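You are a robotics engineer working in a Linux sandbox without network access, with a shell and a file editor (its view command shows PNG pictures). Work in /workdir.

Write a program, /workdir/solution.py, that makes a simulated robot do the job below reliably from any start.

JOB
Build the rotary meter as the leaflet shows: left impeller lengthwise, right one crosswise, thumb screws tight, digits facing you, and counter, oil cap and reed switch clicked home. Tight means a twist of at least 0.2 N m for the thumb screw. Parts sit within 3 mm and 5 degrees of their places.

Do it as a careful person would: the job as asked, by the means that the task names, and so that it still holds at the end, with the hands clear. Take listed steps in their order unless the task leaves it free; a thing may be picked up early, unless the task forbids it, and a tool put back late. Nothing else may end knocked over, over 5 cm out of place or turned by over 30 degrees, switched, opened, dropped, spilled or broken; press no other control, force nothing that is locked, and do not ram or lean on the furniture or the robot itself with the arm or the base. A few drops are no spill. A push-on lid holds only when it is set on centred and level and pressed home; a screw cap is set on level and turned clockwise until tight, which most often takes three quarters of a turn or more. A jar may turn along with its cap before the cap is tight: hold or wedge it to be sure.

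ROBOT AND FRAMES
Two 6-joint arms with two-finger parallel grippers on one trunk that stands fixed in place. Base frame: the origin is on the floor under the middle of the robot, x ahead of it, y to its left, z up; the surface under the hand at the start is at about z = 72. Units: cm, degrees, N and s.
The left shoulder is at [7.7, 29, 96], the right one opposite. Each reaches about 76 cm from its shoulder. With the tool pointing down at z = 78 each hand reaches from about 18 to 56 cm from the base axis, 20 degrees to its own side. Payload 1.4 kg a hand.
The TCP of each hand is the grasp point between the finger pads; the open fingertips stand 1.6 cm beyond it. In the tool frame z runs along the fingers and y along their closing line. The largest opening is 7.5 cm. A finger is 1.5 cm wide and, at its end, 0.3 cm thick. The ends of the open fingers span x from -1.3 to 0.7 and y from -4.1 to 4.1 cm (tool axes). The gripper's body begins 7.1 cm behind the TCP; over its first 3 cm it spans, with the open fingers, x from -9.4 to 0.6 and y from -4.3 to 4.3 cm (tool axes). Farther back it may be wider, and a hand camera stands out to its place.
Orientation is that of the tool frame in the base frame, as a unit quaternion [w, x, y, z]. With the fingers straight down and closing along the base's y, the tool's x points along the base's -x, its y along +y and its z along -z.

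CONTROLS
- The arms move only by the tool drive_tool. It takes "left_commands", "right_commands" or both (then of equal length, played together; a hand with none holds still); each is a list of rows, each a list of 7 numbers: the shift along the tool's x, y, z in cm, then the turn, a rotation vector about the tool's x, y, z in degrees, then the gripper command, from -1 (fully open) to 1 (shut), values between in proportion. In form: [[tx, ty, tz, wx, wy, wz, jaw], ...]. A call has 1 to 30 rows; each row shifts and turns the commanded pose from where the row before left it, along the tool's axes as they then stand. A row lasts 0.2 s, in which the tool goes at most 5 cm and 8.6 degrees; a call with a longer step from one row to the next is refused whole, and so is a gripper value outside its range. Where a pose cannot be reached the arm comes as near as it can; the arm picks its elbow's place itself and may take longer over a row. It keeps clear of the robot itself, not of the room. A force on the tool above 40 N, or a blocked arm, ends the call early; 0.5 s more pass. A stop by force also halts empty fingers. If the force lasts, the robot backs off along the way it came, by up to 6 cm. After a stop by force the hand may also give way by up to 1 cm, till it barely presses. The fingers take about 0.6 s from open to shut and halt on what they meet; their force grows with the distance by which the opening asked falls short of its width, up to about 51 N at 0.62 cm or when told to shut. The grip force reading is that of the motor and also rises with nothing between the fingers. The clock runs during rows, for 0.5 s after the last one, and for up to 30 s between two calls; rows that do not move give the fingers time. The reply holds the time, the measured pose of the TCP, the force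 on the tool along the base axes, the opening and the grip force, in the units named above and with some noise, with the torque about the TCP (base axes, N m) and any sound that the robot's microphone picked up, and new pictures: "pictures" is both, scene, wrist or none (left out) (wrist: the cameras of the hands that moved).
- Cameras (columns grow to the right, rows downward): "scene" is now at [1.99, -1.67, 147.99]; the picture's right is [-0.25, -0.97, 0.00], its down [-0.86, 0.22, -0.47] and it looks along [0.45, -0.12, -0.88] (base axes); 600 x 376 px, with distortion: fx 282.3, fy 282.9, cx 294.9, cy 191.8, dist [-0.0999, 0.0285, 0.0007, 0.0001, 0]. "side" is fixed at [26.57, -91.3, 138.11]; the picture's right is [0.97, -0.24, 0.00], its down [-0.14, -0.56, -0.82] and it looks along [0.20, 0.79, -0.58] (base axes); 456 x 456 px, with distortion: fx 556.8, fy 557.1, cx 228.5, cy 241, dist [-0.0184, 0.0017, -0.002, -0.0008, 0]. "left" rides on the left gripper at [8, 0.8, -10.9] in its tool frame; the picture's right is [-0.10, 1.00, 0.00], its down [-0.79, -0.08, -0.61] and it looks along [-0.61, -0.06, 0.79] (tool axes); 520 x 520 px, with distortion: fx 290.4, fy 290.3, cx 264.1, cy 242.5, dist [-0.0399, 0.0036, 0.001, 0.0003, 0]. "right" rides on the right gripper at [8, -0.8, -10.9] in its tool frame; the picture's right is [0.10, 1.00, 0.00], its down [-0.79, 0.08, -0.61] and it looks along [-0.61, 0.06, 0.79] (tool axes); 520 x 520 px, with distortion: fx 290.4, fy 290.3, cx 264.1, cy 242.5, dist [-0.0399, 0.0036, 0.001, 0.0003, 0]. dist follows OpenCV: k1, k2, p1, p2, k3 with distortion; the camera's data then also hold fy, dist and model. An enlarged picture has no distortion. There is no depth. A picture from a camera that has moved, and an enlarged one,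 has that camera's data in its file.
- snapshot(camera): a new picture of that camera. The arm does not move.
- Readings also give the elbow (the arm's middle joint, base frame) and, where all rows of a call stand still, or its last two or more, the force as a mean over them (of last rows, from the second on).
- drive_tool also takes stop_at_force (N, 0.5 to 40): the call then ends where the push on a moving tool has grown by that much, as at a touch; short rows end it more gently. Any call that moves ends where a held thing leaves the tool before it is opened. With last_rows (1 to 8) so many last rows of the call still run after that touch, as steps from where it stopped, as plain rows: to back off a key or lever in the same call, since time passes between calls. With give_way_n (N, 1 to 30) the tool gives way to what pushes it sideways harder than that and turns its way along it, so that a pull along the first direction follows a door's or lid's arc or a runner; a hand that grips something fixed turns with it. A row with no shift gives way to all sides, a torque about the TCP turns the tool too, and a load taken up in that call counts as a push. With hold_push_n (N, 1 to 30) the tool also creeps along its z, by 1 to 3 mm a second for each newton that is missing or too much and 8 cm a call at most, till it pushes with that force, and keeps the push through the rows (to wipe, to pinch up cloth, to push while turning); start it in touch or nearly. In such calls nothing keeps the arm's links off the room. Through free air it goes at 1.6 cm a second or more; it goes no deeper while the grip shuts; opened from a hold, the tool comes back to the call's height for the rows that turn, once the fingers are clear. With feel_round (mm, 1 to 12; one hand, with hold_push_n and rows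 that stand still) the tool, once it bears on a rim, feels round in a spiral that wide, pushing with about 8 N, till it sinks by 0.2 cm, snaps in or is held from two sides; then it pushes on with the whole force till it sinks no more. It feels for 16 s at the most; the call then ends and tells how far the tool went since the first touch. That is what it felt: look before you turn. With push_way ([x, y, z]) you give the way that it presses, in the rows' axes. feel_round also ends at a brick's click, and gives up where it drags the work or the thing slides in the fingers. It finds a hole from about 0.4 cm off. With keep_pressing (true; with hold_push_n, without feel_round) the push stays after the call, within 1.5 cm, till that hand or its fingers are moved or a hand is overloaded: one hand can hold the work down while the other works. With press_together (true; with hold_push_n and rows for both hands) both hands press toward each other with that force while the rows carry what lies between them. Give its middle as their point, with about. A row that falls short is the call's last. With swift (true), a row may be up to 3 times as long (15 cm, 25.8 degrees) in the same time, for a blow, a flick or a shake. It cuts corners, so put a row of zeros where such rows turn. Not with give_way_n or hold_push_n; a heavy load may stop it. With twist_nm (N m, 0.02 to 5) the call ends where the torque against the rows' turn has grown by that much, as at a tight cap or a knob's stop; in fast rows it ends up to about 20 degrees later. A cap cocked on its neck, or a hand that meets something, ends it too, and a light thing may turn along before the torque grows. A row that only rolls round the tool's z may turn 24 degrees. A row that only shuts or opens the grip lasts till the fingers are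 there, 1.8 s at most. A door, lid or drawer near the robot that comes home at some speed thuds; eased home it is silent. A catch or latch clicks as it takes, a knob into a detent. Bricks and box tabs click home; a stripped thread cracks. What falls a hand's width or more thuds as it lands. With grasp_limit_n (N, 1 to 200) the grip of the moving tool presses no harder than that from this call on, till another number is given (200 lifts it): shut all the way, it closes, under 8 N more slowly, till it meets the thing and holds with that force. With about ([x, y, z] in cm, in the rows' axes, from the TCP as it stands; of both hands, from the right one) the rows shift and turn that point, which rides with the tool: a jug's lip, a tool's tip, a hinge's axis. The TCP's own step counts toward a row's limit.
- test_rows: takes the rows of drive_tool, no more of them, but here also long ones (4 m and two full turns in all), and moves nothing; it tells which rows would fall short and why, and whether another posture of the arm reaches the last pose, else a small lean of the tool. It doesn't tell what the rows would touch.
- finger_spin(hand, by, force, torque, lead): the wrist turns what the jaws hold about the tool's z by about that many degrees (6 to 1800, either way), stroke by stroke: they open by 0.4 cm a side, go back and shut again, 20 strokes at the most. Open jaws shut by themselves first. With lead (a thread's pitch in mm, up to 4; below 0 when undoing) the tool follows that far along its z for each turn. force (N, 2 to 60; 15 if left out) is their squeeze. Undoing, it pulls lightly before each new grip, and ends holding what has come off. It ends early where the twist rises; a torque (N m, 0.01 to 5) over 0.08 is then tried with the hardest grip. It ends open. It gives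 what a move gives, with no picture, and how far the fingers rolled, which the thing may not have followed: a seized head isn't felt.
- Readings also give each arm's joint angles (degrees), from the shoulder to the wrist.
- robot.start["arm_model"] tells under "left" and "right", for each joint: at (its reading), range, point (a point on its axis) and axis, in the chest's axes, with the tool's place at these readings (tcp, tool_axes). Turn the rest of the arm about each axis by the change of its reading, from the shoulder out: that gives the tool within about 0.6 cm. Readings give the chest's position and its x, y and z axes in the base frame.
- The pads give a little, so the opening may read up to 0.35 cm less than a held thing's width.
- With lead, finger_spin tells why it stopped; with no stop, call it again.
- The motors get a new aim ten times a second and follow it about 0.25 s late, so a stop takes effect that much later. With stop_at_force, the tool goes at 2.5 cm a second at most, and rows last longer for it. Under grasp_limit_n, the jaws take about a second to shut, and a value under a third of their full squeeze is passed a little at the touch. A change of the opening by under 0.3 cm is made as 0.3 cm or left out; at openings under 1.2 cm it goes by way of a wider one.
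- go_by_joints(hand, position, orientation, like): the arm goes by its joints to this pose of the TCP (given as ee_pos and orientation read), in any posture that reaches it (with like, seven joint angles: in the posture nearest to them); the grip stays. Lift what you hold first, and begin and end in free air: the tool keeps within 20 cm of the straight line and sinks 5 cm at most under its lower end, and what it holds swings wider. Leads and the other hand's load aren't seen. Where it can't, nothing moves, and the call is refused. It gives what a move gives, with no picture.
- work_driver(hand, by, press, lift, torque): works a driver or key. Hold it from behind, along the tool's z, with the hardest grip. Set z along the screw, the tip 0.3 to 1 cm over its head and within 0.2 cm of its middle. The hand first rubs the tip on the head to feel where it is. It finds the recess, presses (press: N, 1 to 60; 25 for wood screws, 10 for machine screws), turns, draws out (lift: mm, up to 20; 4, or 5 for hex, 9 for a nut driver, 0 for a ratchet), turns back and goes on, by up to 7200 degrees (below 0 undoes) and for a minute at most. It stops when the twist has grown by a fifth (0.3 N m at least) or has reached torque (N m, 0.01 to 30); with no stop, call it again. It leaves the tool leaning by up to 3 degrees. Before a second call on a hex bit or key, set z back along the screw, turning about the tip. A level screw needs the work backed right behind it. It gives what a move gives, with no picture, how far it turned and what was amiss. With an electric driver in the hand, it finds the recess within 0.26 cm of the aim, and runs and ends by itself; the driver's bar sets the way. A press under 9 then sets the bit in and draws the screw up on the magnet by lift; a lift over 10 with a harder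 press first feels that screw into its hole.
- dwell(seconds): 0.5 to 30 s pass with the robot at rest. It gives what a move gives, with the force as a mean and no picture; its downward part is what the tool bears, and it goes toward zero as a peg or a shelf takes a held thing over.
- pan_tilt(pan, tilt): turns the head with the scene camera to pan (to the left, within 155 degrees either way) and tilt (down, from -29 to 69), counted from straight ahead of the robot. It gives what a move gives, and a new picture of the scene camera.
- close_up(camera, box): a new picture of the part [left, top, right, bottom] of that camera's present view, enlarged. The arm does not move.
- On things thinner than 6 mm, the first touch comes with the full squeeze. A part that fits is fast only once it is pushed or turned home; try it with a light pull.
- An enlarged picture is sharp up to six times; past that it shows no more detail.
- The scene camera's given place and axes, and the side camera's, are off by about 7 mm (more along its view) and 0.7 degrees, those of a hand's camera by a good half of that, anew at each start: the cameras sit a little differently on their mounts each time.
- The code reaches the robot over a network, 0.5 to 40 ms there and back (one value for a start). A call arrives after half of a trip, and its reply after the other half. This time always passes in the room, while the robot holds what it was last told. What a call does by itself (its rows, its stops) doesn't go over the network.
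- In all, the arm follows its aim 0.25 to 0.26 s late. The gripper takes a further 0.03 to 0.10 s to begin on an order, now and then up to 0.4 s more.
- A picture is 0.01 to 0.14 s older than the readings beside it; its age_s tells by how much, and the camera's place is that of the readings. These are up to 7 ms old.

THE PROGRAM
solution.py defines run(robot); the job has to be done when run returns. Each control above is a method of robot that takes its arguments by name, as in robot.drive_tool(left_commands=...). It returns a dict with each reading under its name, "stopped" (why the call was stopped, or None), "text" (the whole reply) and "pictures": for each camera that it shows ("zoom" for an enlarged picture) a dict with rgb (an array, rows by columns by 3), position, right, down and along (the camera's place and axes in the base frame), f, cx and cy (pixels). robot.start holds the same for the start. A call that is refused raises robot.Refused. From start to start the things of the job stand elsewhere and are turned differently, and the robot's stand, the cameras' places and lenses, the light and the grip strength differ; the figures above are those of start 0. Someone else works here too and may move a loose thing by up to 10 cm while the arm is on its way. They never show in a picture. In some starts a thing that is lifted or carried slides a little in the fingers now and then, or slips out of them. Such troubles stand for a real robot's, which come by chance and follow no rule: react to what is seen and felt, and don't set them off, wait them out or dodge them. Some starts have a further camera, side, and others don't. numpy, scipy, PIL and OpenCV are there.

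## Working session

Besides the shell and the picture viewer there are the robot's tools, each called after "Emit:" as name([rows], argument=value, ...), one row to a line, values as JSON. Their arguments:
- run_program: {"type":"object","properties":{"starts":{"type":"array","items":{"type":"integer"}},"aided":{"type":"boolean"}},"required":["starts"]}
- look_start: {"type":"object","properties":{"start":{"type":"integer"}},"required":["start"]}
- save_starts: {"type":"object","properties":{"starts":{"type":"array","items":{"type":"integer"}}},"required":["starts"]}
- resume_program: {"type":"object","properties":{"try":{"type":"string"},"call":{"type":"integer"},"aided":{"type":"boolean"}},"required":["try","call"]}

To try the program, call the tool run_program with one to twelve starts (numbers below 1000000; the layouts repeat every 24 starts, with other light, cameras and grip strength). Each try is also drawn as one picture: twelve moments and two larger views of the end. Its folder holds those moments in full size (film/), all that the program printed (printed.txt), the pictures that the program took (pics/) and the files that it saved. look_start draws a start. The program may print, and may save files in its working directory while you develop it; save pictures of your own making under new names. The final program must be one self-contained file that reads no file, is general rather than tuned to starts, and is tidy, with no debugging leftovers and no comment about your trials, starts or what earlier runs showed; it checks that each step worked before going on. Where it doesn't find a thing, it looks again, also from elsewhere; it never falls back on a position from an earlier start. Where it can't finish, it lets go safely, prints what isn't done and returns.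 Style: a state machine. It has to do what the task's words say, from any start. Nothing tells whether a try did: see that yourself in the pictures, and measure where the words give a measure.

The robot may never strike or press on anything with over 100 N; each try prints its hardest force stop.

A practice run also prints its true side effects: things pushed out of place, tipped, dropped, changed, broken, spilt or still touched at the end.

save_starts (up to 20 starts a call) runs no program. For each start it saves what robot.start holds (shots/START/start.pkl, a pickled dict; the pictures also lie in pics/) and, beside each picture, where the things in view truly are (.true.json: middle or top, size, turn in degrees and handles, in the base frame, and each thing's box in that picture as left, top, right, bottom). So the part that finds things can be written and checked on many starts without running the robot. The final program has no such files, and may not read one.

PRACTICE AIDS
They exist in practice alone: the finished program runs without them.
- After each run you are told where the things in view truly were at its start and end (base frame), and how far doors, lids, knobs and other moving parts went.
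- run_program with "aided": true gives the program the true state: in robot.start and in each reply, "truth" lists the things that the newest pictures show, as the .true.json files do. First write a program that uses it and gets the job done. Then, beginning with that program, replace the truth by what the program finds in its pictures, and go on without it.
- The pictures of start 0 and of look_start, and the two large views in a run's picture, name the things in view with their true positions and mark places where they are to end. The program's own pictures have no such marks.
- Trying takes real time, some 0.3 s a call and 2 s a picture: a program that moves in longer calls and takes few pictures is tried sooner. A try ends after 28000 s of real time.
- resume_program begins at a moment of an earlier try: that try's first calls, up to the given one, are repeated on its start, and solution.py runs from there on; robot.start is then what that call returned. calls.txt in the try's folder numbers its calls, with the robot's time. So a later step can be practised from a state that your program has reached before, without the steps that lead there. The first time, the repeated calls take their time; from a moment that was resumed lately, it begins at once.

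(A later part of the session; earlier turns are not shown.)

```bash
cd /workdir; cat src/k_job.py; cat src/i_scene.py
```

```text
# ---------------------------------------------------------------------------
# The job, as a state machine
# ---------------------------------------------------------------------------

State = enum.Enum("State", "FIND_METER SURVEY CALIBRATE CHOOSE SEARCH APPROACH SHOVE GRASP LIFT CARRY INSERT PRESS "
                           "TIGHTEN RELEASE CHECK RECHECK TAMP RECOVER PUT_BACK GIVE_UP FINISH DONE")


class Job:
    """Each state is a method of the same name, which returns the next state."""

    MOST_SETBACKS = 8       # for each step of the leaflet

    def __init__(self, robot):
        self.robot, self.scene = robot, Scene(robot)
        self.steps = list(LEAFLET_STEPS)
        self.setbacks = 0
        self.rechecked = False
        self.work = None

    def run(self, state=State.FIND_METER):
        after_mishap = {State.GIVE_UP: State.FINISH, State.FINISH: State.DONE}
        while state is not State.DONE:
            try:
                state = getattr(self, state.name.lower())()
            except (Mishap, self.robot.Refused) as mishap:
                state = after_mishap.get(state) or self._set_back(mishap, State.RECOVER)
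        if self.steps:
            print("Not done:", ", ".join(place.name for place in self.steps))

    def _set_back(self, reason, state, weight=1.0):
        print(f"Setback: {reason}")
        self.setbacks += weight
        return state if self.setbacks < self.MOST_SETBACKS else State.GIVE_UP

    def find_meter(self):
        for arm in self.scene.arms:
            self.scene.park(arm)
        return State.SURVEY if self.scene.find_meter() else State.GIVE_UP

    def survey(self):
        self.scene.survey()
        return State.CALIBRATE

    def calibrate(self):
        for arm in self.scene.arms:
            self.scene.calibrate(arm)
        return State.CHOOSE

    def choose(self):
        scene, place, meter = self.scene, self.steps[0], self.scene.meter.pose
        parts = [part for part in scene.things() if part.kind is place.kind and (place.thread or not part.built)]
        parts = [part for part in parts if length((part.frame - place.frame)[:2, 3]) < 1] or parts
        self.work = None
        if not parts:
            return State.SEARCH
        if place.thread:
            work = Tightening(scene, *plan_strokes(scene.arms, scene.clutter(parts[0]), meter, parts[0], place))
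        else:
            for part in parts:
                if part.doubtful:
                    scene.look_again(part)
            plan = cheapest([Planner(scene.arms, scene.clutter(part), meter, part).plan(place) for part in parts])
            work = Transfer(scene, plan) if plan.sweep is None else Shove(scene, plan)
        if not np.isfinite(work.plan.cost):
            return self._set_back(f"no hand gets at the {place.kind.name}", State.SURVEY, 4)
        self.work = work
        return State.APPROACH

    def search(self):
        kind = self.steps[0].kind
        self.work = None
        if self.scene.seek(kind):
            return State.CHOOSE
        return self._set_back(f"a {kind.name} is not to be seen", State.CHOOSE, 4)

    def approach(self):
        part = self.work.part
        before = part.pose
        if not self.work.approach():
            if part.built:
                raise Mishap(f"the {part.kind.name} does not show")
            self.scene.forget(part)
            return self._set_back(f"the {part.kind.name} is not where it was seen", State.SEARCH)
        gap = gap_between(before, part.pose)
        if length(gap[:3]) > 0.8 or length(gap[3:6 if part.kind.folds else 5]) > 8 * DEG:
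            return self._set_back(f"the {part.kind.name} lies a little differently", State.CHOOSE, 0.3)
        return State.SHOVE if isinstance(self.work, Shove) else State.GRASP

    def shove(self):
        self.work.sweep()
        return self._set_back(f"the {self.work.part.kind.name} had to be turned round first", State.SEARCH, 0.5)

    def grasp(self):
        self.work.surround()
        if self.work.place.thread:
            return State.TIGHTEN
        self.work.grip()
        return State.LIFT

    def lift(self):
        self.work.lift()
        return State.CARRY

    def carry(self):
        self.work.carry()
        return State.INSERT

    def insert(self):
        self.work.insert()
        return State.PRESS

    def press(self):
        self.work.press_home()
        return State.RELEASE

    def tighten(self):
        if not self.work.turn_down():
            raise Mishap("the thumb screw does not get tight")
        return State.RELEASE

    def release(self):
        self.work.release()
        return State.CHECK

    def check(self):
        work, place, part = self.work, self.work.place, self.work.part
        gap = work.gap_to_seat()
        if gap is None:
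            part.found = bool(part.built)
            return self._set_back(f"the {part.kind.name} is not where it was let go", State.SEARCH)
        if place is not self.steps[0]:
            return self._set_back(f"the {part.kind.name} has to be taken anew", State.CHOOSE, 0.5)
        if not work.is_seated(gap):
            tamps = part.kind is BEARING and length(gap[:2]) < 0.3 and gap[2] < 1.3 and self.setbacks % 3 < 2
            return self._set_back(f"the {place.name} does not sit right", State.TAMP if tamps else State.CHOOSE)
        part.built = place
        self.steps.pop(0)
        self.setbacks = 0
        self.scene.shunned.clear()
        if not self.steps:
            return State.FINISH
        return State.RECHECK if self.steps[0].kind is PLATE and not self.rechecked else State.CHOOSE

    def recheck(self):
        """A last look at the impellers, before the plate covers them."""
        scene, self.rechecked = self.scene, True
        for part in scene.parts:
            if part.kind is IMPELLER and scene.look_at(self.work.arm, part, 0.8, doubt(0.05, (1, 1, 6))):
                if abs(np.sin(yaw_of(inverse(scene.pose_of(part.built)) @ part.pose))) > 3.5 * DEG:
                    print(f"Setback: the {part.built.name} has turned")
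                    self.steps.insert(0, part.built)
                    part.built = None
        return State.CHOOSE

    def tamp(self):
        self.work.tamp()
        return State.CHECK

    def recover(self):
        scene, work = self.scene, self.work
        if not work:
            return State.CALIBRATE if scene.meter.found else State.FIND_METER
        scene.shunned += [work.arm.pose, work.goal()]
        at_place = isinstance(work, Transfer) and length((work.part.pose - work.seat)[:2, 3]) < 1.5
        if work.arm.held:
            if work.holding:
                return State.LIFT if work.lifts < 2 else State.PUT_BACK
            work.disown()
            if not at_place:
                return State.SURVEY
        work.arm.work_fingers(work.opening, grasp_limit_n=UNLIMITED_GRIP)
        work.withdraw()
        return State.CHECK if at_place and work.lifts else State.CHOOSE

    def put_back(self):
        self.work.put_back()
        return State.CHOOSE

    def give_up(self):
        if self.work and self.work.arm.held:
            self.work.rise(2.5)
            self.work.put_back()
        elif self.work:
            self.work.arm.work_fingers(self.work.opening)
        return State.FINISH

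    def finish(self):
        for arm in self.scene.arms:
            self.scene.park(arm)
        return State.DONE


def run(robot):
    Job(robot).run()
# ---------------------------------------------------------------------------
# The scene: finding things, keeping track of them, and moving among them
# ---------------------------------------------------------------------------

BENCH = Patch((-1, 2, 0), (38, 25))
LARGEST_FIRST = (COVER, PLATE, COUNTER, IMPELLER, GEAR, MAGNET, BEARING, CAP, REED, SCREW, DOWEL)


class Scene:
    """Everything on the table is kept in the frame of the meter's body."""

    LEAST_MATCH, MOST_SURPRISE, SURE_SCORE = 0.4, 7.0, 4.0

    def __init__(self, robot):
        self.belief = Belief()
        self.arms = [Arm(robot, side, self.belief) for side in ("left", "right")]
        self.head = Head(robot, self.belief)
        self.meter, self.rack, self.neighbours, self.leaflet = (
            Thing(self.belief, kind) for kind in (BODY, RACK, NEIGHBOURS, LEAFLET))
        self.parts = [Thing(self.belief, place.kind) for place in LEAFLET_STEPS if not place.thread]
        self.calibrated = []
        self.mistaken = []      # kinds and frames that a closer look did not bear out
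        self.shunned = []       # tool poses at which something has failed

    def things(self, *left_out):
        every = (self.meter, self.rack, self.neighbours, self.leaflet, *self.parts)
        return [thing for thing in every if thing.found and thing not in left_out]

    def missing(self, kind):
        return [part for part in self.parts if part.kind is kind and not part.found]

    def landmarks(self):
        """The large pieces of the meter that show from above: body and plate, and later cover and counter."""
        pieces = [self.meter, *(part for part in self.parts if part.built and part.kind.folds == 1)]
        return pieces[2:] or pieces

    def pose_of(self, place):
        """A place goes along with the piece that has its hole or pin."""
        for part in self.parts:
            if place.host and part.built is place.host:
                return part.pose @ inverse(place.host.frame) @ place.frame
        return self.meter.pose @ place.frame

    def clutter(self, *left_out):
        things = self.things(*left_out, *(arm.held for arm in self.arms))
        skins = [apply(thing.pose, thing.shape.skin) for thing in things]
        return Clutter(np.vstack([np.zeros((0, 3)), *skins]), self.shunned)

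    # Looking at what is known

    def _screens(self, camera, *left_out):
        view = inverse(camera.pose)
        return [(thing.shape, view @ thing.pose) for thing in self.things() + [arm.fingers for arm in self.arms]
                if thing not in left_out]

    def _fit(self, camera, picture, thing, prior):
        expected = inverse(camera.pose) @ thing.pose
        screens = screens_before(thing.shape, expected, self._screens(camera, thing))
        return Fit(picture, thing.shape, expected, prior, screens, thing.kind.spins)

    def match(self, camera, picture, thing, slack=None, least=0.0):
        """Learns from how a thing shows in a picture; slack is by how much it may have moved unnoticed."""
        rows = thing.jacobian_from(camera)
        sight = thing.shape.middle - apply(inverse(thing.pose), camera.pose[:3, 3])
        prior = rows @ self.belief.covariance @ rows.T + doubt(0.012, 0.15)
        prior[:3, :3] += np.outer(sight, sight) * (0.003 + 0.01 / thing.shape.radius) ** 2
        fit = self._fit(camera, picture, thing, prior)
        if slack is not None:
            wide = self._fit(camera, picture, thing, prior + slack)
            if wide.match > self.LEAST_MATCH and wide.merit > fit.merit + 0.06:
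                thing.loosen(slack)
                fit, prior = wide, prior + slack
        if fit.match < max(least, self.LEAST_MATCH) or fit.surprise > self.MOST_SURPRISE:
            return False
        thing.match = fit.match
        self.belief.learn(rows, prior, step_of(inverse(fit.expected) @ fit.frame), fit.information)
        return True

    def look_at(self, arm, thing, margin=0.6, slack=None, least=0.0):
        return self.match(arm.camera, arm.camera.picture_of(thing.corners, margin), thing, slack, least)

    def look_at_meter(self, camera, margin=0.6):
        """Tells whether the meter shows where it should."""
        landmarks = self.landmarks()
        picture = camera.picture_of(np.vstack([thing.corners for thing in landmarks]), margin)
        return any([self.match(camera, picture, thing) for thing in landmarks])

    # Finding what is not

    def forget(self, part):
        part.found = False
        self.mistaken.append((part.kind, part.frame))

    def find_meter(self):
        for aside in (None, 0, -35, 35):
            if aside is not None:
                self.head.turn_to(np.array([50, aside, TABLE]))
            if self._spot_meter():
                return True
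        return False

    def _spot_meter(self):
        camera = self.head.camera
        picture = Picture(camera.enlarged(camera.size / 2, 1.8))
        table = Patch((48, 0, TABLE), (28, 60), yaws=range(-170, 0, 10))
        for find in Search(picture, inverse(camera.pose), BODY).finds(table)[:3]:
            level = shift(*find.frame[:2, 3], TABLE) @ turn("z", yaw_of(find.frame))
            self.meter.put(level, doubt((1, 1, 0.02), (0.02, 0.02, 2)))
            self.head.turn_to(self.meter.middle)
            if self.look_at_meter(camera, 3):
                for fixture in (self.rack, self.neighbours):
                    fixture.put(np.eye(4), doubt(0.02, 0.02), self.meter)
                self.meter.found = self.rack.found = self.neighbours.found = True
                break
        return self.meter.found

    def survey(self):
        """Looks for all loose things anew, with the head's camera."""
        for arm in self.arms:
            self.park(arm)
        for part in self.parts:
            part.found = bool(part.built)
        camera = self.head.camera
        picture = camera.mosaic_of(apply(self.meter.pose, BENCH.corners), 5)
        self.match(camera, picture, self.meter)
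        behind = Patch((12, 20, 0), (18, 12), yaws=range(-20, 21, 10))
        for find in Search(picture, inverse(camera.pose) @ self.meter.pose, FIGURE).finds(behind)[:1]:
            self.leaflet.put(find.frame, doubt(0.3, 1), self.meter)
            self.leaflet.found = True
        self._search(camera, picture, LARGEST_FIRST, BENCH)

    def seek(self, kind):
        """Looks for the missing parts of a kind: where they were, from the head, and then all over by hand."""
        for part in self.missing(kind):
            self.search_by_hand(kind, apply(part.frame, kind.shape.middle))
        if self.missing(kind):
            self.survey()
        for spot in ((-4, 7), (4, 7), (0, -11), *itertools.product((-23, 23), (11, -11))):
            if self.missing(kind):
                self.search_by_hand(kind, spot)
        return not self.missing(kind)

    def look_again(self, part):
        """Finds a part anew from near by; where that fails, it is taken to lie as it was seen."""
        part.found = part.doubtful = False
        try:
            self.search_by_hand(part.kind, apply(part.frame, part.shape.middle), 3)
        finally:
            part.found = True

    def search_by_hand(self, kind, spot, reach=13):
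        """Looks for a kind of part round a spot, with the camera of the hand that sees it best."""
        patch = Patch((*spot[:2], 0), (reach, reach))
        arm = self._face(self.arms, apply(self.meter.pose, patch.middle), range(-90, 91, 30), WIDEST)
        if arm:
            picture = arm.camera.mosaic_of(apply(self.meter.pose, patch.corners), 1.85)
            for thing in self.landmarks():
                self.match(arm.camera, picture, thing)
            self._search(arm.camera, picture, [kind], patch)

    def _search(self, camera, picture, kinds, area):
        """Takes the sure finds at once, and the weaker ones where nothing else has claimed the room."""
        view = inverse(camera.pose) @ self.meter.pose
        weaker = []
        for kind in kinds:
            holes = [[Patch(hole, (0.7, 0.7), (IN_HOLE,))] for hole in kind.holes]
            tumbles = kind.tumbles * any(part.handled for part in self.missing(kind))
            levels = [Patch(level.middle, level.reach, rests)
                      for level in (area, *self._ledges()) for rests in (kind.rests, *zip(tumbles))]
            for patches in itertools.takewhile(lambda _: self.missing(kind), [*holes, levels]):
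                search = Search(picture, view, kind, self._screens(camera))
                allowed = functools.partial(self._has_room, kind, area=area)
                for find in best_first(find for patch in patches if area.holds(patch.middle, patch.reach)
                                       for find in search.finds(patch, allowed)):
                    if find.score > self.SURE_SCORE or find.rest is IN_HOLE:
                        self._take_in(camera, kind, find)
                    else:
                        weaker.append((kind, find))
        for kind, find in sorted(weaker, key=lambda pair: -pair[1].score):
            self._take_in(camera, kind, find)

    def _ledges(self):
        """The top of the rack, and that of the meter as far as it is built."""
        top = {BODY: BODY_TOP, PLATE: PLATE_TOP}.get(self.landmarks()[-1].kind, COVER_TOP)
        return Patch((*RACK.shape.middle[:2], RACK_TOP), (8, 9.5)), Patch((0, 0, top), (6.5, 3))

    def _has_room(self, kind, find, area=BENCH):
        middle = apply(find.frame, kind.shape.middle)
        if not area.holds(middle, 1):
            return False
        if any(kind is other and length(apply(frame, kind.shape.middle) - middle) < 0.7 and find.score < self.SURE_SCORE
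               for other, frame in self.mistaken):
            return False
        core = apply(self.meter.pose @ find.frame, kind.shape.core)
        if core[:, 0].min() < DECK_FRONT + 4:
            return False
        return not any(thing.shape.contains(apply(inverse(thing.pose), core)).mean() > 0.04
                       for thing in self.things(self.rack if find.rest is IN_HOLE else None)
                       if length(thing.middle - core.mean(0)) < thing.shape.radius + 2 * kind.shape.radius)

    def _take_in(self, camera, kind, find):
        if self.missing(kind) and self._has_room(kind, find):
            part = min(self.missing(kind), key=lambda part: length((part.frame - find.frame)[:3, 3]))
            part.put(find.frame, find.rest.covariance(0.4, 4), self.meter)
            part.found, part.doubtful = True, (find.rest.lying or part.handled) and camera is self.head.camera

    # Moving among them

    def travel(self, arm, joints, **options):
        """The fingers open or close only once they have risen clear."""
        arm.follow(self.clutter().route(arm, joints), jaw_delay=4, **options)

    def park(self, arm):
        if abs(arm.joints - arm.parking).max() > 8 * DEG:
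            self.travel(arm, arm.parking, rest=0)

    def make_way_for(self, arm):
        for other in self.arms:
            if other is not arm:
                self.park(other)

    def calibrate(self, arm):
        """Learns, from two views of the meter, how an arm and its camera differ from their readings."""
        if arm not in self.calibrated:
            views = (self._face([arm], self.meter.middle, [yaw], 4) and self._take_bearings(arm)
                     for yaw in (-40, 40, 0, 20, -20))
            if len(list(itertools.islice(filter(None, views), 2))) < 2:
                raise Mishap(f"the {arm.side} hand's camera does not see the meter")
            self.calibrated.append(arm)

    def _take_bearings(self, arm):
        tips = apply(arm.pose, arm.fingers.shape.edges[:, 0])
        self.match(arm.camera, arm.camera.picture_of(tips, 0.5), arm.fingers)
        return self.look_at_meter(arm.camera, 3)

    def _face(self, arms, target, yaws, opening):
        """Brings a hand to where its camera sees a point past the fingertips. Gives that arm, if there is one."""
        clutter, offers = self.clutter(), []
        views = np.array(list(itertools.product((15, 19, 24, 30), range(-5, 50, 5), yaws)))
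        for arm in arms:
            away = target - arm.linkage.base
            facing = pose(target) @ turn("z", np.arctan2(away[1], away[0]))
            tools = np.array([facing @ turn("y", -pitch * DEG) @ turn("z", yaw * DEG) @ DOWN @ shift(z=-distance)
                              for distance, pitch, yaw in views])
            costs = abs(views - (15, 15, 0)) @ (0.1, 0.01, 0.01) + length(away) / 100
            costs += clutter.blockage(apply(tools, arm.camera.frame[:3, 3]), target)
            good = (arm.margin(tools) > 5 * DEG) & (np.minimum(*clutter.clearances(tools, Hand(WIDEST))) > 5)
            offers += [(cost, arm, tool) for cost, tool in zip(costs[good], tools[good])]
        if not offers:
            return None
        _, arm, tool = min(offers, key=lambda offer: offer[0])
        self.make_way_for(arm)
        arm.open_to(opening)
        self.travel(arm, arm.linkage.joints(tool))
        return arm
```

```bash
cd /workdir; ls runs/032_start131 runs/032_start131/film; ls runs/032_start131/pics | wc -l; cat vw.py; wc -l runs/032_start131/calls.txt; head -30 runs/032_start131/calls.txt
```

```text
runs/032_start131:
calls.txt
film
film.png
pics
printed.txt
solution.py

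runs/032_start131/film:
00_0s.png
01_77s.png
02_116s.png
03_147s.png
04_209s.png
05_303s.png
06_421s.png
07_585s.png
08_807s.png
09_954s.png
10_1127s.png
11_1297s.png
482
import glob,json,numpy as np,cv2,sys
def tiles_of(run,P,lo,hi,R=5.5,most=4):
  d='/workdir/runs/%s/pics/'%run.replace('_','_start');P=np.array(P);tiles=[]
  for f in sorted(glob.glob(d+'*zoom.json'),key=lambda f:int(f.split('/')[-1].split('_')[0])):
    n=int(f.split('/')[-1].split('_')[0])
    if not lo<=n<=hi: continue
    j=json.load(open(f))
    v=P-j['position'];z=v@j['along']
    ff=j.get('f',j.get('fx'))
    u,w=j['cx']+ff*(v@j['right'])/z,j['cy']+ff*(v@j['down'])/z
    im=cv2.imread(f[:-5]+'.png');h,wd=im.shape[:2]
    r=ff*R/z
    if z>0 and min(r*.3,90)<u<wd-min(r*.3,90) and min(r*.3,90)<w<h-min(r*.3,90):
        M=np.array([[125/r,0,125-u*125/r],[0,125/r,125-w*125/r]])
        t=cv2.warpAffine(im,M,(250,250));cv2.putText(t,run[4:]+':'+str(n),(5,20),0,.6,(0,0,255),2);tiles.append(t)
  tiles=tiles[:most]
  while len(tiles)<most: tiles.append(np.zeros((250,250,3),np.uint8))
  return np.hstack(tiles)
if __name__=='__main__':
  cv2.imwrite('/tmp/m.png',np.vstack([tiles_of(*a) for a in eval(sys.argv[1])]))
641 runs/032_start131/calls.txt
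1 0.8 s go_by_joints
2 5.5 s drive_tool
3 6.2 s go_by_joints
4 9.9 s drive_tool
5 9.9 s close_up
6 14.6 s pan_tilt
7 14.6 s close_up
8 14.8 s close_up
9 14.8 s close_up
10 14.8 s close_up
11 14.8 s close_up
12 14.8 s close_up
13 14.8 s close_up
14 14.9 s close_up
15 14.9 s close_up
16 14.9 s close_up
17 14.9 s close_up
18 14.9 s close_up
19 14.9 s close_up
20 51.5 s drive_tool
21 56.3 s drive_tool
22 56.3 s close_up
23 56.5 s close_up
24 63.6 s drive_tool
25 64.3 s drive_tool
26 64.4 s close_up
27 64.4 s close_up
28 71.1 s drive_tool
29 72.0 s drive_tool
30 76.8 s drive_tool
```

```bash
cd /workdir; cat src/d_parts.py
```

```text
# ---------------------------------------------------------------------------
# The meter and the hand. A part's frame lies in the middle of its foot: x right, y back, z up.
# ---------------------------------------------------------------------------

TABLE = 72.0
DECK_EDGE = DECK_FRONT, DECK_TOP = 15.7, 85.2       # of the slab on which the robot's arms stand
FRONT, UNDERSIDE, BOARD = turn("x", np.pi / 2), turn("x", np.pi), shift(z=0.4) @ turn("x", 67 * DEG)
BODY_TOP, PLATE_TOP, COVER_TOP, RACK_TOP = 5.9, 7.3, 11.3, 1.6
CASE = oblong(12.8, 5.9, 0.45)
SHAFTS = ((-1.6, 0.0), (1.6, 0.0))
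DOWEL_HOLES = ((-4.6, 1.8), (4.6, 1.8))
SCREW_HOLES = ((-5.3, -0.4), (5.3, -0.4))
BOSS, NIPPLE, REED_HOLE = (-1.6, 0.0), (2.5, 1.3), (0.0, 0.6)
RACKED_IMPELLERS, RACKED_SCREWS = ((-25.5, 9, 0.8), (-16.5, 9, 0.8)), ((-25.5, 1.5, 0.4), (-16.5, 1.5, 0.4))
RACKED_DOWELS, RACKED_REED = ((-26.5, -5, 0.4), (-21, -5, 0.4)), ((-15.5, -5, 0.4),)
TEETH = 32
LOWER_RIM, UPPER_RIM, NO_RIM = (True, False), (False, True), (False, False)


class Rest:
    """A way of lying: the axis is tilted about a point of it, so far along it and so high up."""

    def __init__(self, tilt=0.0, along=0.0, height=0.0, slack=(0.5, 0.5), roll=0):
        self.tilted = turn("x", tilt * DEG) @ turn("z", roll * DEG) @ shift(z=-along)
        self.frame, self.slack = shift(z=height) @ self.tilted, slack
        self.lying = tilt % 180 != 0

    def covariance(self, across, degrees):
        change = adjoint(inverse(self.tilted))
        return change @ doubt((across, across, 0.05), (*self.slack, degrees)) @ change.T


STANDING, IN_HOLE = Rest(), Rest(slack=(2.5, 2.5))


@dataclass
class Grip:
    """Where the fingers may close: on the origin of a frame and along its y, at some turns about the part's axis."""

    width: float
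    frame: np.ndarray
    yaws: tuple = ()        # any, if none are given
    cost: float = 0.0
    pitches: range = range(-140, 141, 5)
    advance: float = 0.0    # so far the open fingers go on along the part's axis before they close

    def span(self, skew):
        """The width of the part between fingers that stand askew to it."""
        return self.width + 2.8 * abs(np.tan(skew))


def grips(width, *heights, yaws=(), cost=0.0):
    return tuple(Grip(width, shift(z=height), yaws, cost + 0.25 * rank) for rank, height in enumerate(heights))


@dataclass
class Lever:
    """A push from the side, near one end, swings a long part about a pivot."""

    end: tuple
    pivot: tuple
    half_width: float


@dataclass(eq=False)
class Kind:
    name: str
    shape: Shape
    grips: tuple = ()
    folds: int = 0          # how often it looks alike in one turn about its axis; 0 for a round part
    spins: tuple = (0,)     # turns about its axis to try when matching it, for details that repeat
    rests: tuple = (STANDING,)
    tumbles: tuple = ()     # how else it may lie after a fall
    holes: tuple = ()       # the places that the rack has for it
    tints: tuple = ()       # pairs of a colour and the points of its skin that have it
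    levers: tuple = ()
    weight: float = 0.2     # newtons


def drilled(shape, z, *patterns):
    for radius, places in patterns:
        for place in places:
            shape.mark(arc(radius, *place), z)
    return shape


def body_shape():
    shape = Shape(0.25).prism(CASE, 0.1, BODY_TOP).prism(oblong(16.7, 10.93), 0, 0.1, rims=UPPER_RIM)
    meet = np.arccos(1.6 / 2.41) / DEG
    chamber = arc(2.41, 1.6, 0, meet - 180, 180 - meet, 60)[:-1]
    shape.mark(np.vstack([chamber, -chamber]), BODY_TOP)
    drilled(shape, BODY_TOP, (0.31, SCREW_HOLES), (0.39, DOWEL_HOLES))
    drilled(shape, 0.15, (0.58, itertools.product((-7.78, 7.78), (-4.8, 4.8))))
    for x in (-4.18, 4.18):
        shape.mark(oblong(2.9, 2.3, x=x, y=3.24), 2.95, FRONT)
    port = arc(2.0, 0, 3.13)
    return shape.prism(port, -5.17, 5.17, FRONT, rims=NO_RIM).mark(arc(1.49, 0, 3.13), 5.17, FRONT)


def impeller_shape():
    roll = np.exp(1j * np.linspace(0, np.pi / 2, 20, endpoint=False))
    lobe, waist = 5 * roll - roll ** 5, 1j * (3 * roll + roll ** -3)[::2]
    cycloid = np.r_[lobe, waist, -lobe, -waist] * 0.386 * np.exp(-1j * np.pi / 4)
    outline = np.c_[cycloid.real, cycloid.imag]
    shape = Shape(0.12).wall(outline - 0.025 * unit(outline), 0.8, 4.87).block(oblong(2.4, 1.5), 0.8, 4.87)
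    shape.block(arc(1.1, -1.2), 0.8, 4.87).block(arc(1.1, 1.2), 0.8, 4.87)
    return shape.prism(arc(0.395), 4.87, 9.32).mark(arc(0.25), 9.47).prism(arc(0.395), 0, 0.8, rims=NO_RIM)


def dowel_shape():
    return Shape(0.1).prism(arc(0.4), 0.15, 3.45).block(arc(0.25), 0, 3.6).mark(arc(0.25), 3.6)


def ring_shape(chamfer, height, *radii):
    shape = Shape(0.1).block(arc(1.1 - chamfer), 0, chamfer).prism(arc(1.1), chamfer, height)
    return drilled(shape, height, *((radius, [(0, 0)]) for radius in radii))


def gear_shape():
    angles = (np.arange(TEETH)[:, None] + [-0.38, -0.14, 0.14, 0.38]).ravel() * 2 * np.pi / TEETH
    teeth = np.tile([1.476, 1.663, 1.663, 1.476], TEETH)[:, None] * np.c_[np.cos(angles), np.sin(angles)]
    shape = Shape(0.08).block(arc(1.55), 0, 0.8).mark(teeth, 0.8).prism(arc(0.8), 0.8, 1.4).mark(arc(0.455), 1.4)
    return shape.mark(teeth, 0, UNDERSIDE).mark(arc(0.455), 0, UNDERSIDE)


def plate_shape():
    return drilled(Shape().prism(CASE, 0, 1.4), 1.4, (1.14, SHAFTS), (0.36, SCREW_HOLES), (0.43, DOWEL_HOLES))


def cover_shape():
    shape = Shape().prism(CASE, 0.02, 4).prism(arc(0.86, *BOSS), 4, 4.81).prism(arc(0.545, *NIPPLE), 4, 4.79)
    return drilled(shape, 4, (0.37, SCREW_HOLES))


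def screw_shape():
    shape = Shape(0.04).wall(arc(0.3), 0.2, 0.2, rims=LOWER_RIM)
    shape.spacing = 0.1
    shape.block(arc(0.15), 0, 0.2).prism(arc(0.3), 0.2, 6.36, rims=NO_RIM).prism(arc(0.61), 6.36, 7.03, rims=LOWER_RIM)
    return shape.prism(arc(1.26), 7.03, 8.1, rims=LOWER_RIM).block(arc(1.1), 8.1, 8.3).bevel(1.102, 8.31, 1)


def counter_shape():
    shape = Shape(0.15).prism(oblong(4.6, 4.0, 0.29), 0, 3.6)
    shape.mark(arc(0.433, *REED_HOLE), 3.6).mark(arc(1.024), 0, UNDERSIDE)
    return shape.mark(oblong(4.02, 2.02, y=2.08), 2.02, FRONT).mark(oblong(3.69, 1.15, y=2.3), 2.02, FRONT)


def cap_shape():
    shape = Shape(0.1).block(arc(0.9), 0, 1.65).wall(arc(0.9), 0, 0.25, rims=LOWER_RIM).mark(arc(0.71), 0, UNDERSIDE)
    return shape.wall(arc(0.94), 0.35, 1.5, rims=NO_RIM).wall(arc(0.9), 1.6, 1.65, rims=UPPER_RIM).mark(arc(0.78), 1.77)


def reed_shape():
    shape = Shape(0.1).block(arc(0.28), 0, 0.12).bevel(0.28, 0, -1).prism(arc(0.405), 0.125, 1.2)
    shape.bevel(0.643, 1.2, -1).block(arc(0.643), 1.2, 3.39).prism(arc(0.74), 1.295, 3.29).bevel(0.643, 3.39, 1)
    return shape.prism(arc(0.4), 3.39, 3.885).bevel(0.3, 3.985, 1)


def rack_shape():
    shape = Shape(0.3).prism(oblong(16, 18.9, 0.45, -21, 2.25), 0, RACK_TOP)
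    holes = ((0.44, RACKED_IMPELLERS), (0.36, RACKED_SCREWS), (0.47, RACKED_DOWELS + RACKED_REED))
    return drilled(shape, RACK_TOP, *((radius, np.array(places)[:, :2]) for radius, places in holes))


def leaflet_shape():
    sheet = oblong(41.4, 40, x=-11.8, y=20)
    corners = apply(BOARD, at_height(sheet, 0))
    return Shape(0.5).block(sheet, -0.4, 0, BOARD).solid(np.vstack([corners, corners * (1, 1, 0)]))


def figure_shape():
    """The dark view from above in the lower right corner of the leaflet, by which the leaflet is found."""
    shape = Shape(0.3).block(oblong(10.4, 7.2, y=4.85), -0.4, 0, BOARD).mark(oblong(10.4, 7.2, y=4.85), 0, BOARD)
    return shape.mark(oblong(8.1, 3.9, 0.3, y=4.85), 0, BOARD).mark(oblong(17.6, 0.02), 0, BOARD)


def neighbours_shape():
    """The tray to the left of the mat, and the other station with its glass tube to the right."""
    shape = Shape(0.5).block(oblong(18.4, 43, 0.5, -45.3, 2.6), 0, 3).block(oblong(11, 18, 0.5, 41, 2), 0, 1.6)
    return shape.block(oblong(30, 25, 1, 52, -1.5), 0, 5).block(arc(1.5, 38.2, 8.5), 0, 14)


def rings(radius, *heights, at=(0, 0)):
    return np.vstack([at_height(arc(radius, *at, count=12), z) for z in heights])


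# A colour: weights for the logarithms of red, green and blue, and the least that their sum comes to.
RED, GREEN, BLUE = ((1, -1, 0), 0.16), ((-0.5, 1, -0.5), 0.08), ((-1, 0, 1), 0.14)
YELLOW, DARK, NOT_BLACK = ((0.5, 0.5, -1), 0.06), ((-0.33, -0.33, -0.33), 0.15), ((0.33, 0.33, 0.33), -0.6)
NOT_YELLOW, NOT_RED = ((-0.5, -0.5, 1), -0.16), ((-1, 1, 0), -0.28)
BETWEEN_DIGITS = [(x, -2.02, 2.3) for x in (-1.23, -0.615, 0)]
ACROSS, LENGTHWISE, LEVEL = (0, 180), (90, 270), (2, 0.5)
BY_AN_END = tuple(Lever((5.0 * side, 0, 0.9), (-3.3 * side, 0, 0.9), 2.95) for side in (-1, 1))
BY_A_LOBE = tuple(Grip(4.07, shift(x, 0, 2.83) @ inverse(FRONT) @ turn("z", facing), ACROSS, 2, range(-46, 47, 2))
                  for x in (-1.6, 1.6) for facing in (0, np.pi))
BY_THE_STUB = (Grip(0.78, shift(z=-0.4), cost=4, pitches=range(127, 145, 2), advance=0.7),)

BODY = Kind("meter body", body_shape(), folds=1, tints=((YELLOW, at_height(oblong(11, 4.6), BODY_TOP)),))
RACK = Kind("rack", rack_shape(), folds=1)
LEAFLET = Kind("leaflet", leaflet_shape(), folds=1)
FIGURE = Kind("figure", figure_shape(), folds=1, tints=((DARK, apply(BOARD, at_height(oblong(9, 5, 0.3, y=4.85), 0))),))
SPOT = Kind("spot for the closed fingers", Shape(0.1).block(arc(0.05), 0, 0.05), folds=1,
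            grips=tuple(Grip(0, turn("x", lean * DEG), pitches=range(-60, 61, 5)) for lean in range(-60, 61, 10)))
NEIGHBOURS = Kind("neighbours", neighbours_shape())
IMPELLER = Kind("impeller", impeller_shape(), grips(0.78, 7.0, 7.6, 8.2) + grips(4.6, 3.6, 2.0, yaws=LENGTHWISE)
                + BY_A_LOBE + BY_THE_STUB, folds=2, holes=RACKED_IMPELLERS, weight=1.1,
                rests=(STANDING, *(Rest(tilt, 0.8, 1.1 * np.sin(tilt * DEG), (5, 3)) for tilt in (90, 73, 57))),
                tints=((DARK, np.vstack([rings(1.1, 2, 4, at=(x, 0)) for x in (-1.2, 1.2)])),))
DOWEL = Kind("dowel pin", dowel_shape(), grips(0.8, 2.4, 2.7), rests=(STANDING, Rest(90, 1.8, 0.4, LEVEL)),
             holes=RACKED_DOWELS)
PLATE = Kind("head plate", plate_shape(), grips(5.9, 0.8, 1.0, 1.15, yaws=ACROSS), folds=1, weight=2.8,
             tints=((DARK, np.vstack([rings(0.2, 1.4, at=hole) for hole in DOWEL_HOLES])),
                    (NOT_YELLOW, at_height(oblong(7, 4.6), 1.4))), levers=BY_AN_END)
BEARING = Kind("ball bearing", ring_shape(0.09, 1.1, 0.896, 0.603, 0.528), grips(2.2, 1.1, 1.2, 0.95),
               tumbles=(Rest(90, 0.55, 1.1, LEVEL),),
               tints=((RED, rings(0.75, 1.1)), (NOT_RED, rings(1.1, 0.5, 0.8, 1.1))))
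GEAR = Kind("timing gear", gear_shape(), grips(3.1, 0.85, 1.0, 1.1), spins=tuple(np.arange(-1, 2) * 120 * DEG / TEETH),
            tumbles=(Rest(90, 0.4, 1.66, LEVEL), Rest(180, 1.4)))
MAGNET = Kind("magnet coupling", ring_shape(0.02, 1.2, 0.95, 0.622, 0.452), grips(2.2, 0.95, 1.1, 1.25),
              tumbles=(Rest(90, 0.6, 1.1, LEVEL),),
              tints=((RED, np.vstack([rings(1.05, 1.2), rings(1.1, 0.3, 0.6, 0.9)])),))
COVER = Kind("gear cover", cover_shape(), grips(5.9, 2.0, 3.0, yaws=ACROSS), folds=1, weight=5.0, levers=BY_AN_END,
             tints=((YELLOW, at_height(oblong(8, 5), 4)),))
SCREW = Kind("thumb screw", screw_shape(), grips(2.4, 7.65) + grips(0.57, 4.8, cost=3),
             rests=(STANDING, *(Rest(tilt, 7.65, 1.25, (4, 0.5)) for tilt in (82, 96, 102))),
             tumbles=(Rest(180, 8.3),), holes=RACKED_SCREWS,
             tints=((DARK, np.vstack([rings(1.25, 7.4, 7.9), rings(0.6, 8.3)])), (NOT_BLACK, rings(0.28, 2, 3.5, 5))))
COUNTER = Kind("counter", counter_shape(), grips(4.0, 2.0, 2.8, yaws=ACROSS) + grips(4.6, 2.0, 2.8, yaws=LENGTHWISE),
               tints=((DARK, np.vstack([rings(0.2, 3.6, at=REED_HOLE), rings(0.4, 0), BETWEEN_DIGITS])),),
               tumbles=(*(Rest(90, 1.8, 2.3 if roll % 180 else 2.0, roll=roll) for roll in (180, 0, 90, 270)),
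                        Rest(180, 3.6)), folds=1, weight=0.7)
CAP = Kind("oil cap", cap_shape(), grips(1.8, 1.0, 1.3), tumbles=(Rest(180, 1.77),),
           rests=(STANDING, Rest(90, 0.9, 0.9, LEVEL)), tints=((BLUE, rings(0.9, 0.6, 1.2)),))
REED = Kind("reed switch", reed_shape(), grips(1.46, 2.4, 2.8), rests=(STANDING, Rest(90, 2.3, 0.75, LEVEL)),
            holes=RACKED_REED, tints=((GREEN, rings(0.74, 1.8, 2.3, 2.8)),))


@dataclass(eq=False)
class Place:
    """Where a part is to go, in the frame of the meter's body."""

    name: str
    kind: Kind
    frame: np.ndarray
    gates: tuple = ()       # where it threads in or on: how high above its place, and at which level of the part
    drop: float = 0.0       # it is let go so far above its place, where the fingers can't follow it
    leeway: float = 0.25    # and may be let go so much higher still
    push: float = 3.0       # newtons
    clicks: float = 0.0     # under about so many newtons
    thread: float = 0.0     # so far it is screwed down to here, from where an earlier step has set it
    play: bool = False      # nothing holds it exactly in its place
    host: "Place" = None    # the place of the piece that takes it, if that is not the body

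    @property
    def entry(self):
        return self.gates[0][0] if self.gates else 0.0

    @property
    def clear(self):
        """So far above its place the part's foot is level with the first gate."""
        return sum(self.gates[0]) if self.gates else 0.0


def both(kind, spots, z, prefix="", **how):
    return [Place(f"{prefix}{side} {kind.name}", kind, shift(*spot, z), **how)
            for side, spot in zip(("left", "right"), spots)]


COVER_PLACE = Place("gear cover", COVER, shift(z=PLATE_TOP), ((3.1, 0), (1.0, 0)), push=6, play=True)
COUNTER_PLACE = Place("counter", COUNTER, shift(*BOSS, COVER_TOP), ((0.8, 0),), clicks=24, play=True,
                      host=COVER_PLACE)
LEAFLET_STEPS = (
    Place("left impeller", IMPELLER, shift(*SHAFTS[0], 0.9), ((4.2, 0.8), (0.8, 0))),
    Place("right impeller", IMPELLER, shift(*SHAFTS[1], 0.9) @ turn("z", np.pi / 2), ((4.2, 0.8), (0.8, 0))),
    *both(DOWEL, DOWEL_HOLES, 4.7, gates=((1.2, 0),), push=8),
    Place("head plate", PLATE, shift(z=BODY_TOP), ((4.5, 0), (2.4, 0)), push=6),
    *both(BEARING, SHAFTS, 6.6, gates=((3.8, 0),), drop=0.35, leeway=0.3),
    *both(GEAR, SHAFTS, 7.7, gates=((2.7, 0),), push=6),
    Place("magnet coupling", MAGNET, shift(*SHAFTS[0], 9.1), ((1.3, 0),), push=6),
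    COVER_PLACE,
    *both(SCREW, SCREW_HOLES, 5.6, gates=((5.7, 0),), drop=0.4, leeway=2.0, push=2, host=COVER_PLACE),
    *both(SCREW, SCREW_HOLES, 5.0, "tight ", thread=0.6, host=COVER_PLACE),
    COUNTER_PLACE,
    Place("oil cap", CAP, shift(*NIPPLE, COVER_TOP), ((0.9, 0),), clicks=14, host=COVER_PLACE),
    Place("reed switch", REED, shift(*BOSS) @ shift(*REED_HOLE, 13.7), ((1.2, 0),), clicks=20, host=COUNTER_PLACE),
)

WIDEST, UNLIMITED_GRIP = 7.5, 200
PINCH = np.array([0.0, 0.0, 1.0])       # the point between the pads, in the tool's frame, that takes a part
FINGER = np.array([                     # cross-sections of a finger: z, back edge, inner face, outer face
    (1.6, -0.51, 0.0, 0.285), (-1.06, -2.82, 0.06, 0.77), (-2.8, -4.42, 0.2, 1.47),
    (-4.3, -6.5, 0.2, 2.1), (-5.0, -9.4, 0.2, 2.3), (-7.1, -9.4, 0.2, 2.3)])
FINGER_FRONT = 0.645


@functools.cache
def fingers_shape(width):
    shape = Shape(0.12)
    for side in (-1, 1):
        sections = [np.array([(x, side * (width / 2 + y), z) for x, y in
                              ((FINGER_FRONT, inner), (FINGER_FRONT, outer), (back, outer), (back, inner))])
                    for z, back, inner, outer in FINGER]
        shape.loft(sections[:3]).solid(np.vstack(sections[2:]))
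    return shape


class Hand:
    """The room that a hand takes up, in the tool's frame. Its camera sits a little to one side."""

    def __init__(self, width, mirror=0):
        self.width = width
        self.camera = shift(8.75, -0.87 * mirror, -11.85) @ turn("y", -37.6 * DEG)
        fingers = [(x, side * (width / 2 + outer), z) for z, back, _, outer in FINGER
                   for x in (FINGER_FRONT, back) for side in (-1, 1)]
        self.tips = np.array(fingers[:4])
        self.corners = np.vstack([fingers[4:], *itertools.product((-9.4, 0.6), (-4.3, 4.3), (-7.0,)),
                                  apply(self.camera, list(itertools.product((-1.25, 1.25), repeat=3)))])

    def distances(self, points):
        """About how far points lie from the fingers, and from the rest of the hand."""
        x, y, z = np.moveaxis(points, -1, 0)
        depth, back, _, outer = FINGER[::-1].T
        aside = abs(y) - self.width / 2
        fingers = np.maximum.reduce([x - FINGER_FRONT, 0.75 * (np.interp(z, depth, back) - x), z - depth[-1],
                                     depth[0] - z, -aside, aside - np.interp(z, depth, outer)])
        rails = np.maximum.reduce([abs(x + 4.4) - 5.0, abs(y) - 4.3, abs(z + 8.0) - 1.2])
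        motor = np.maximum(np.hypot(x + 4.4, y) - 2.9, z + 8.0)
        bracket = np.maximum.reduce([abs(x - 3) - 5, abs(y) - 1.2, abs(z + 11.85) - 0.6])
        camera = abs(apply(inverse(self.camera), points)).max(-1) - 1.25
        return fingers, np.minimum.reduce([rails, motor, bracket, camera])
```

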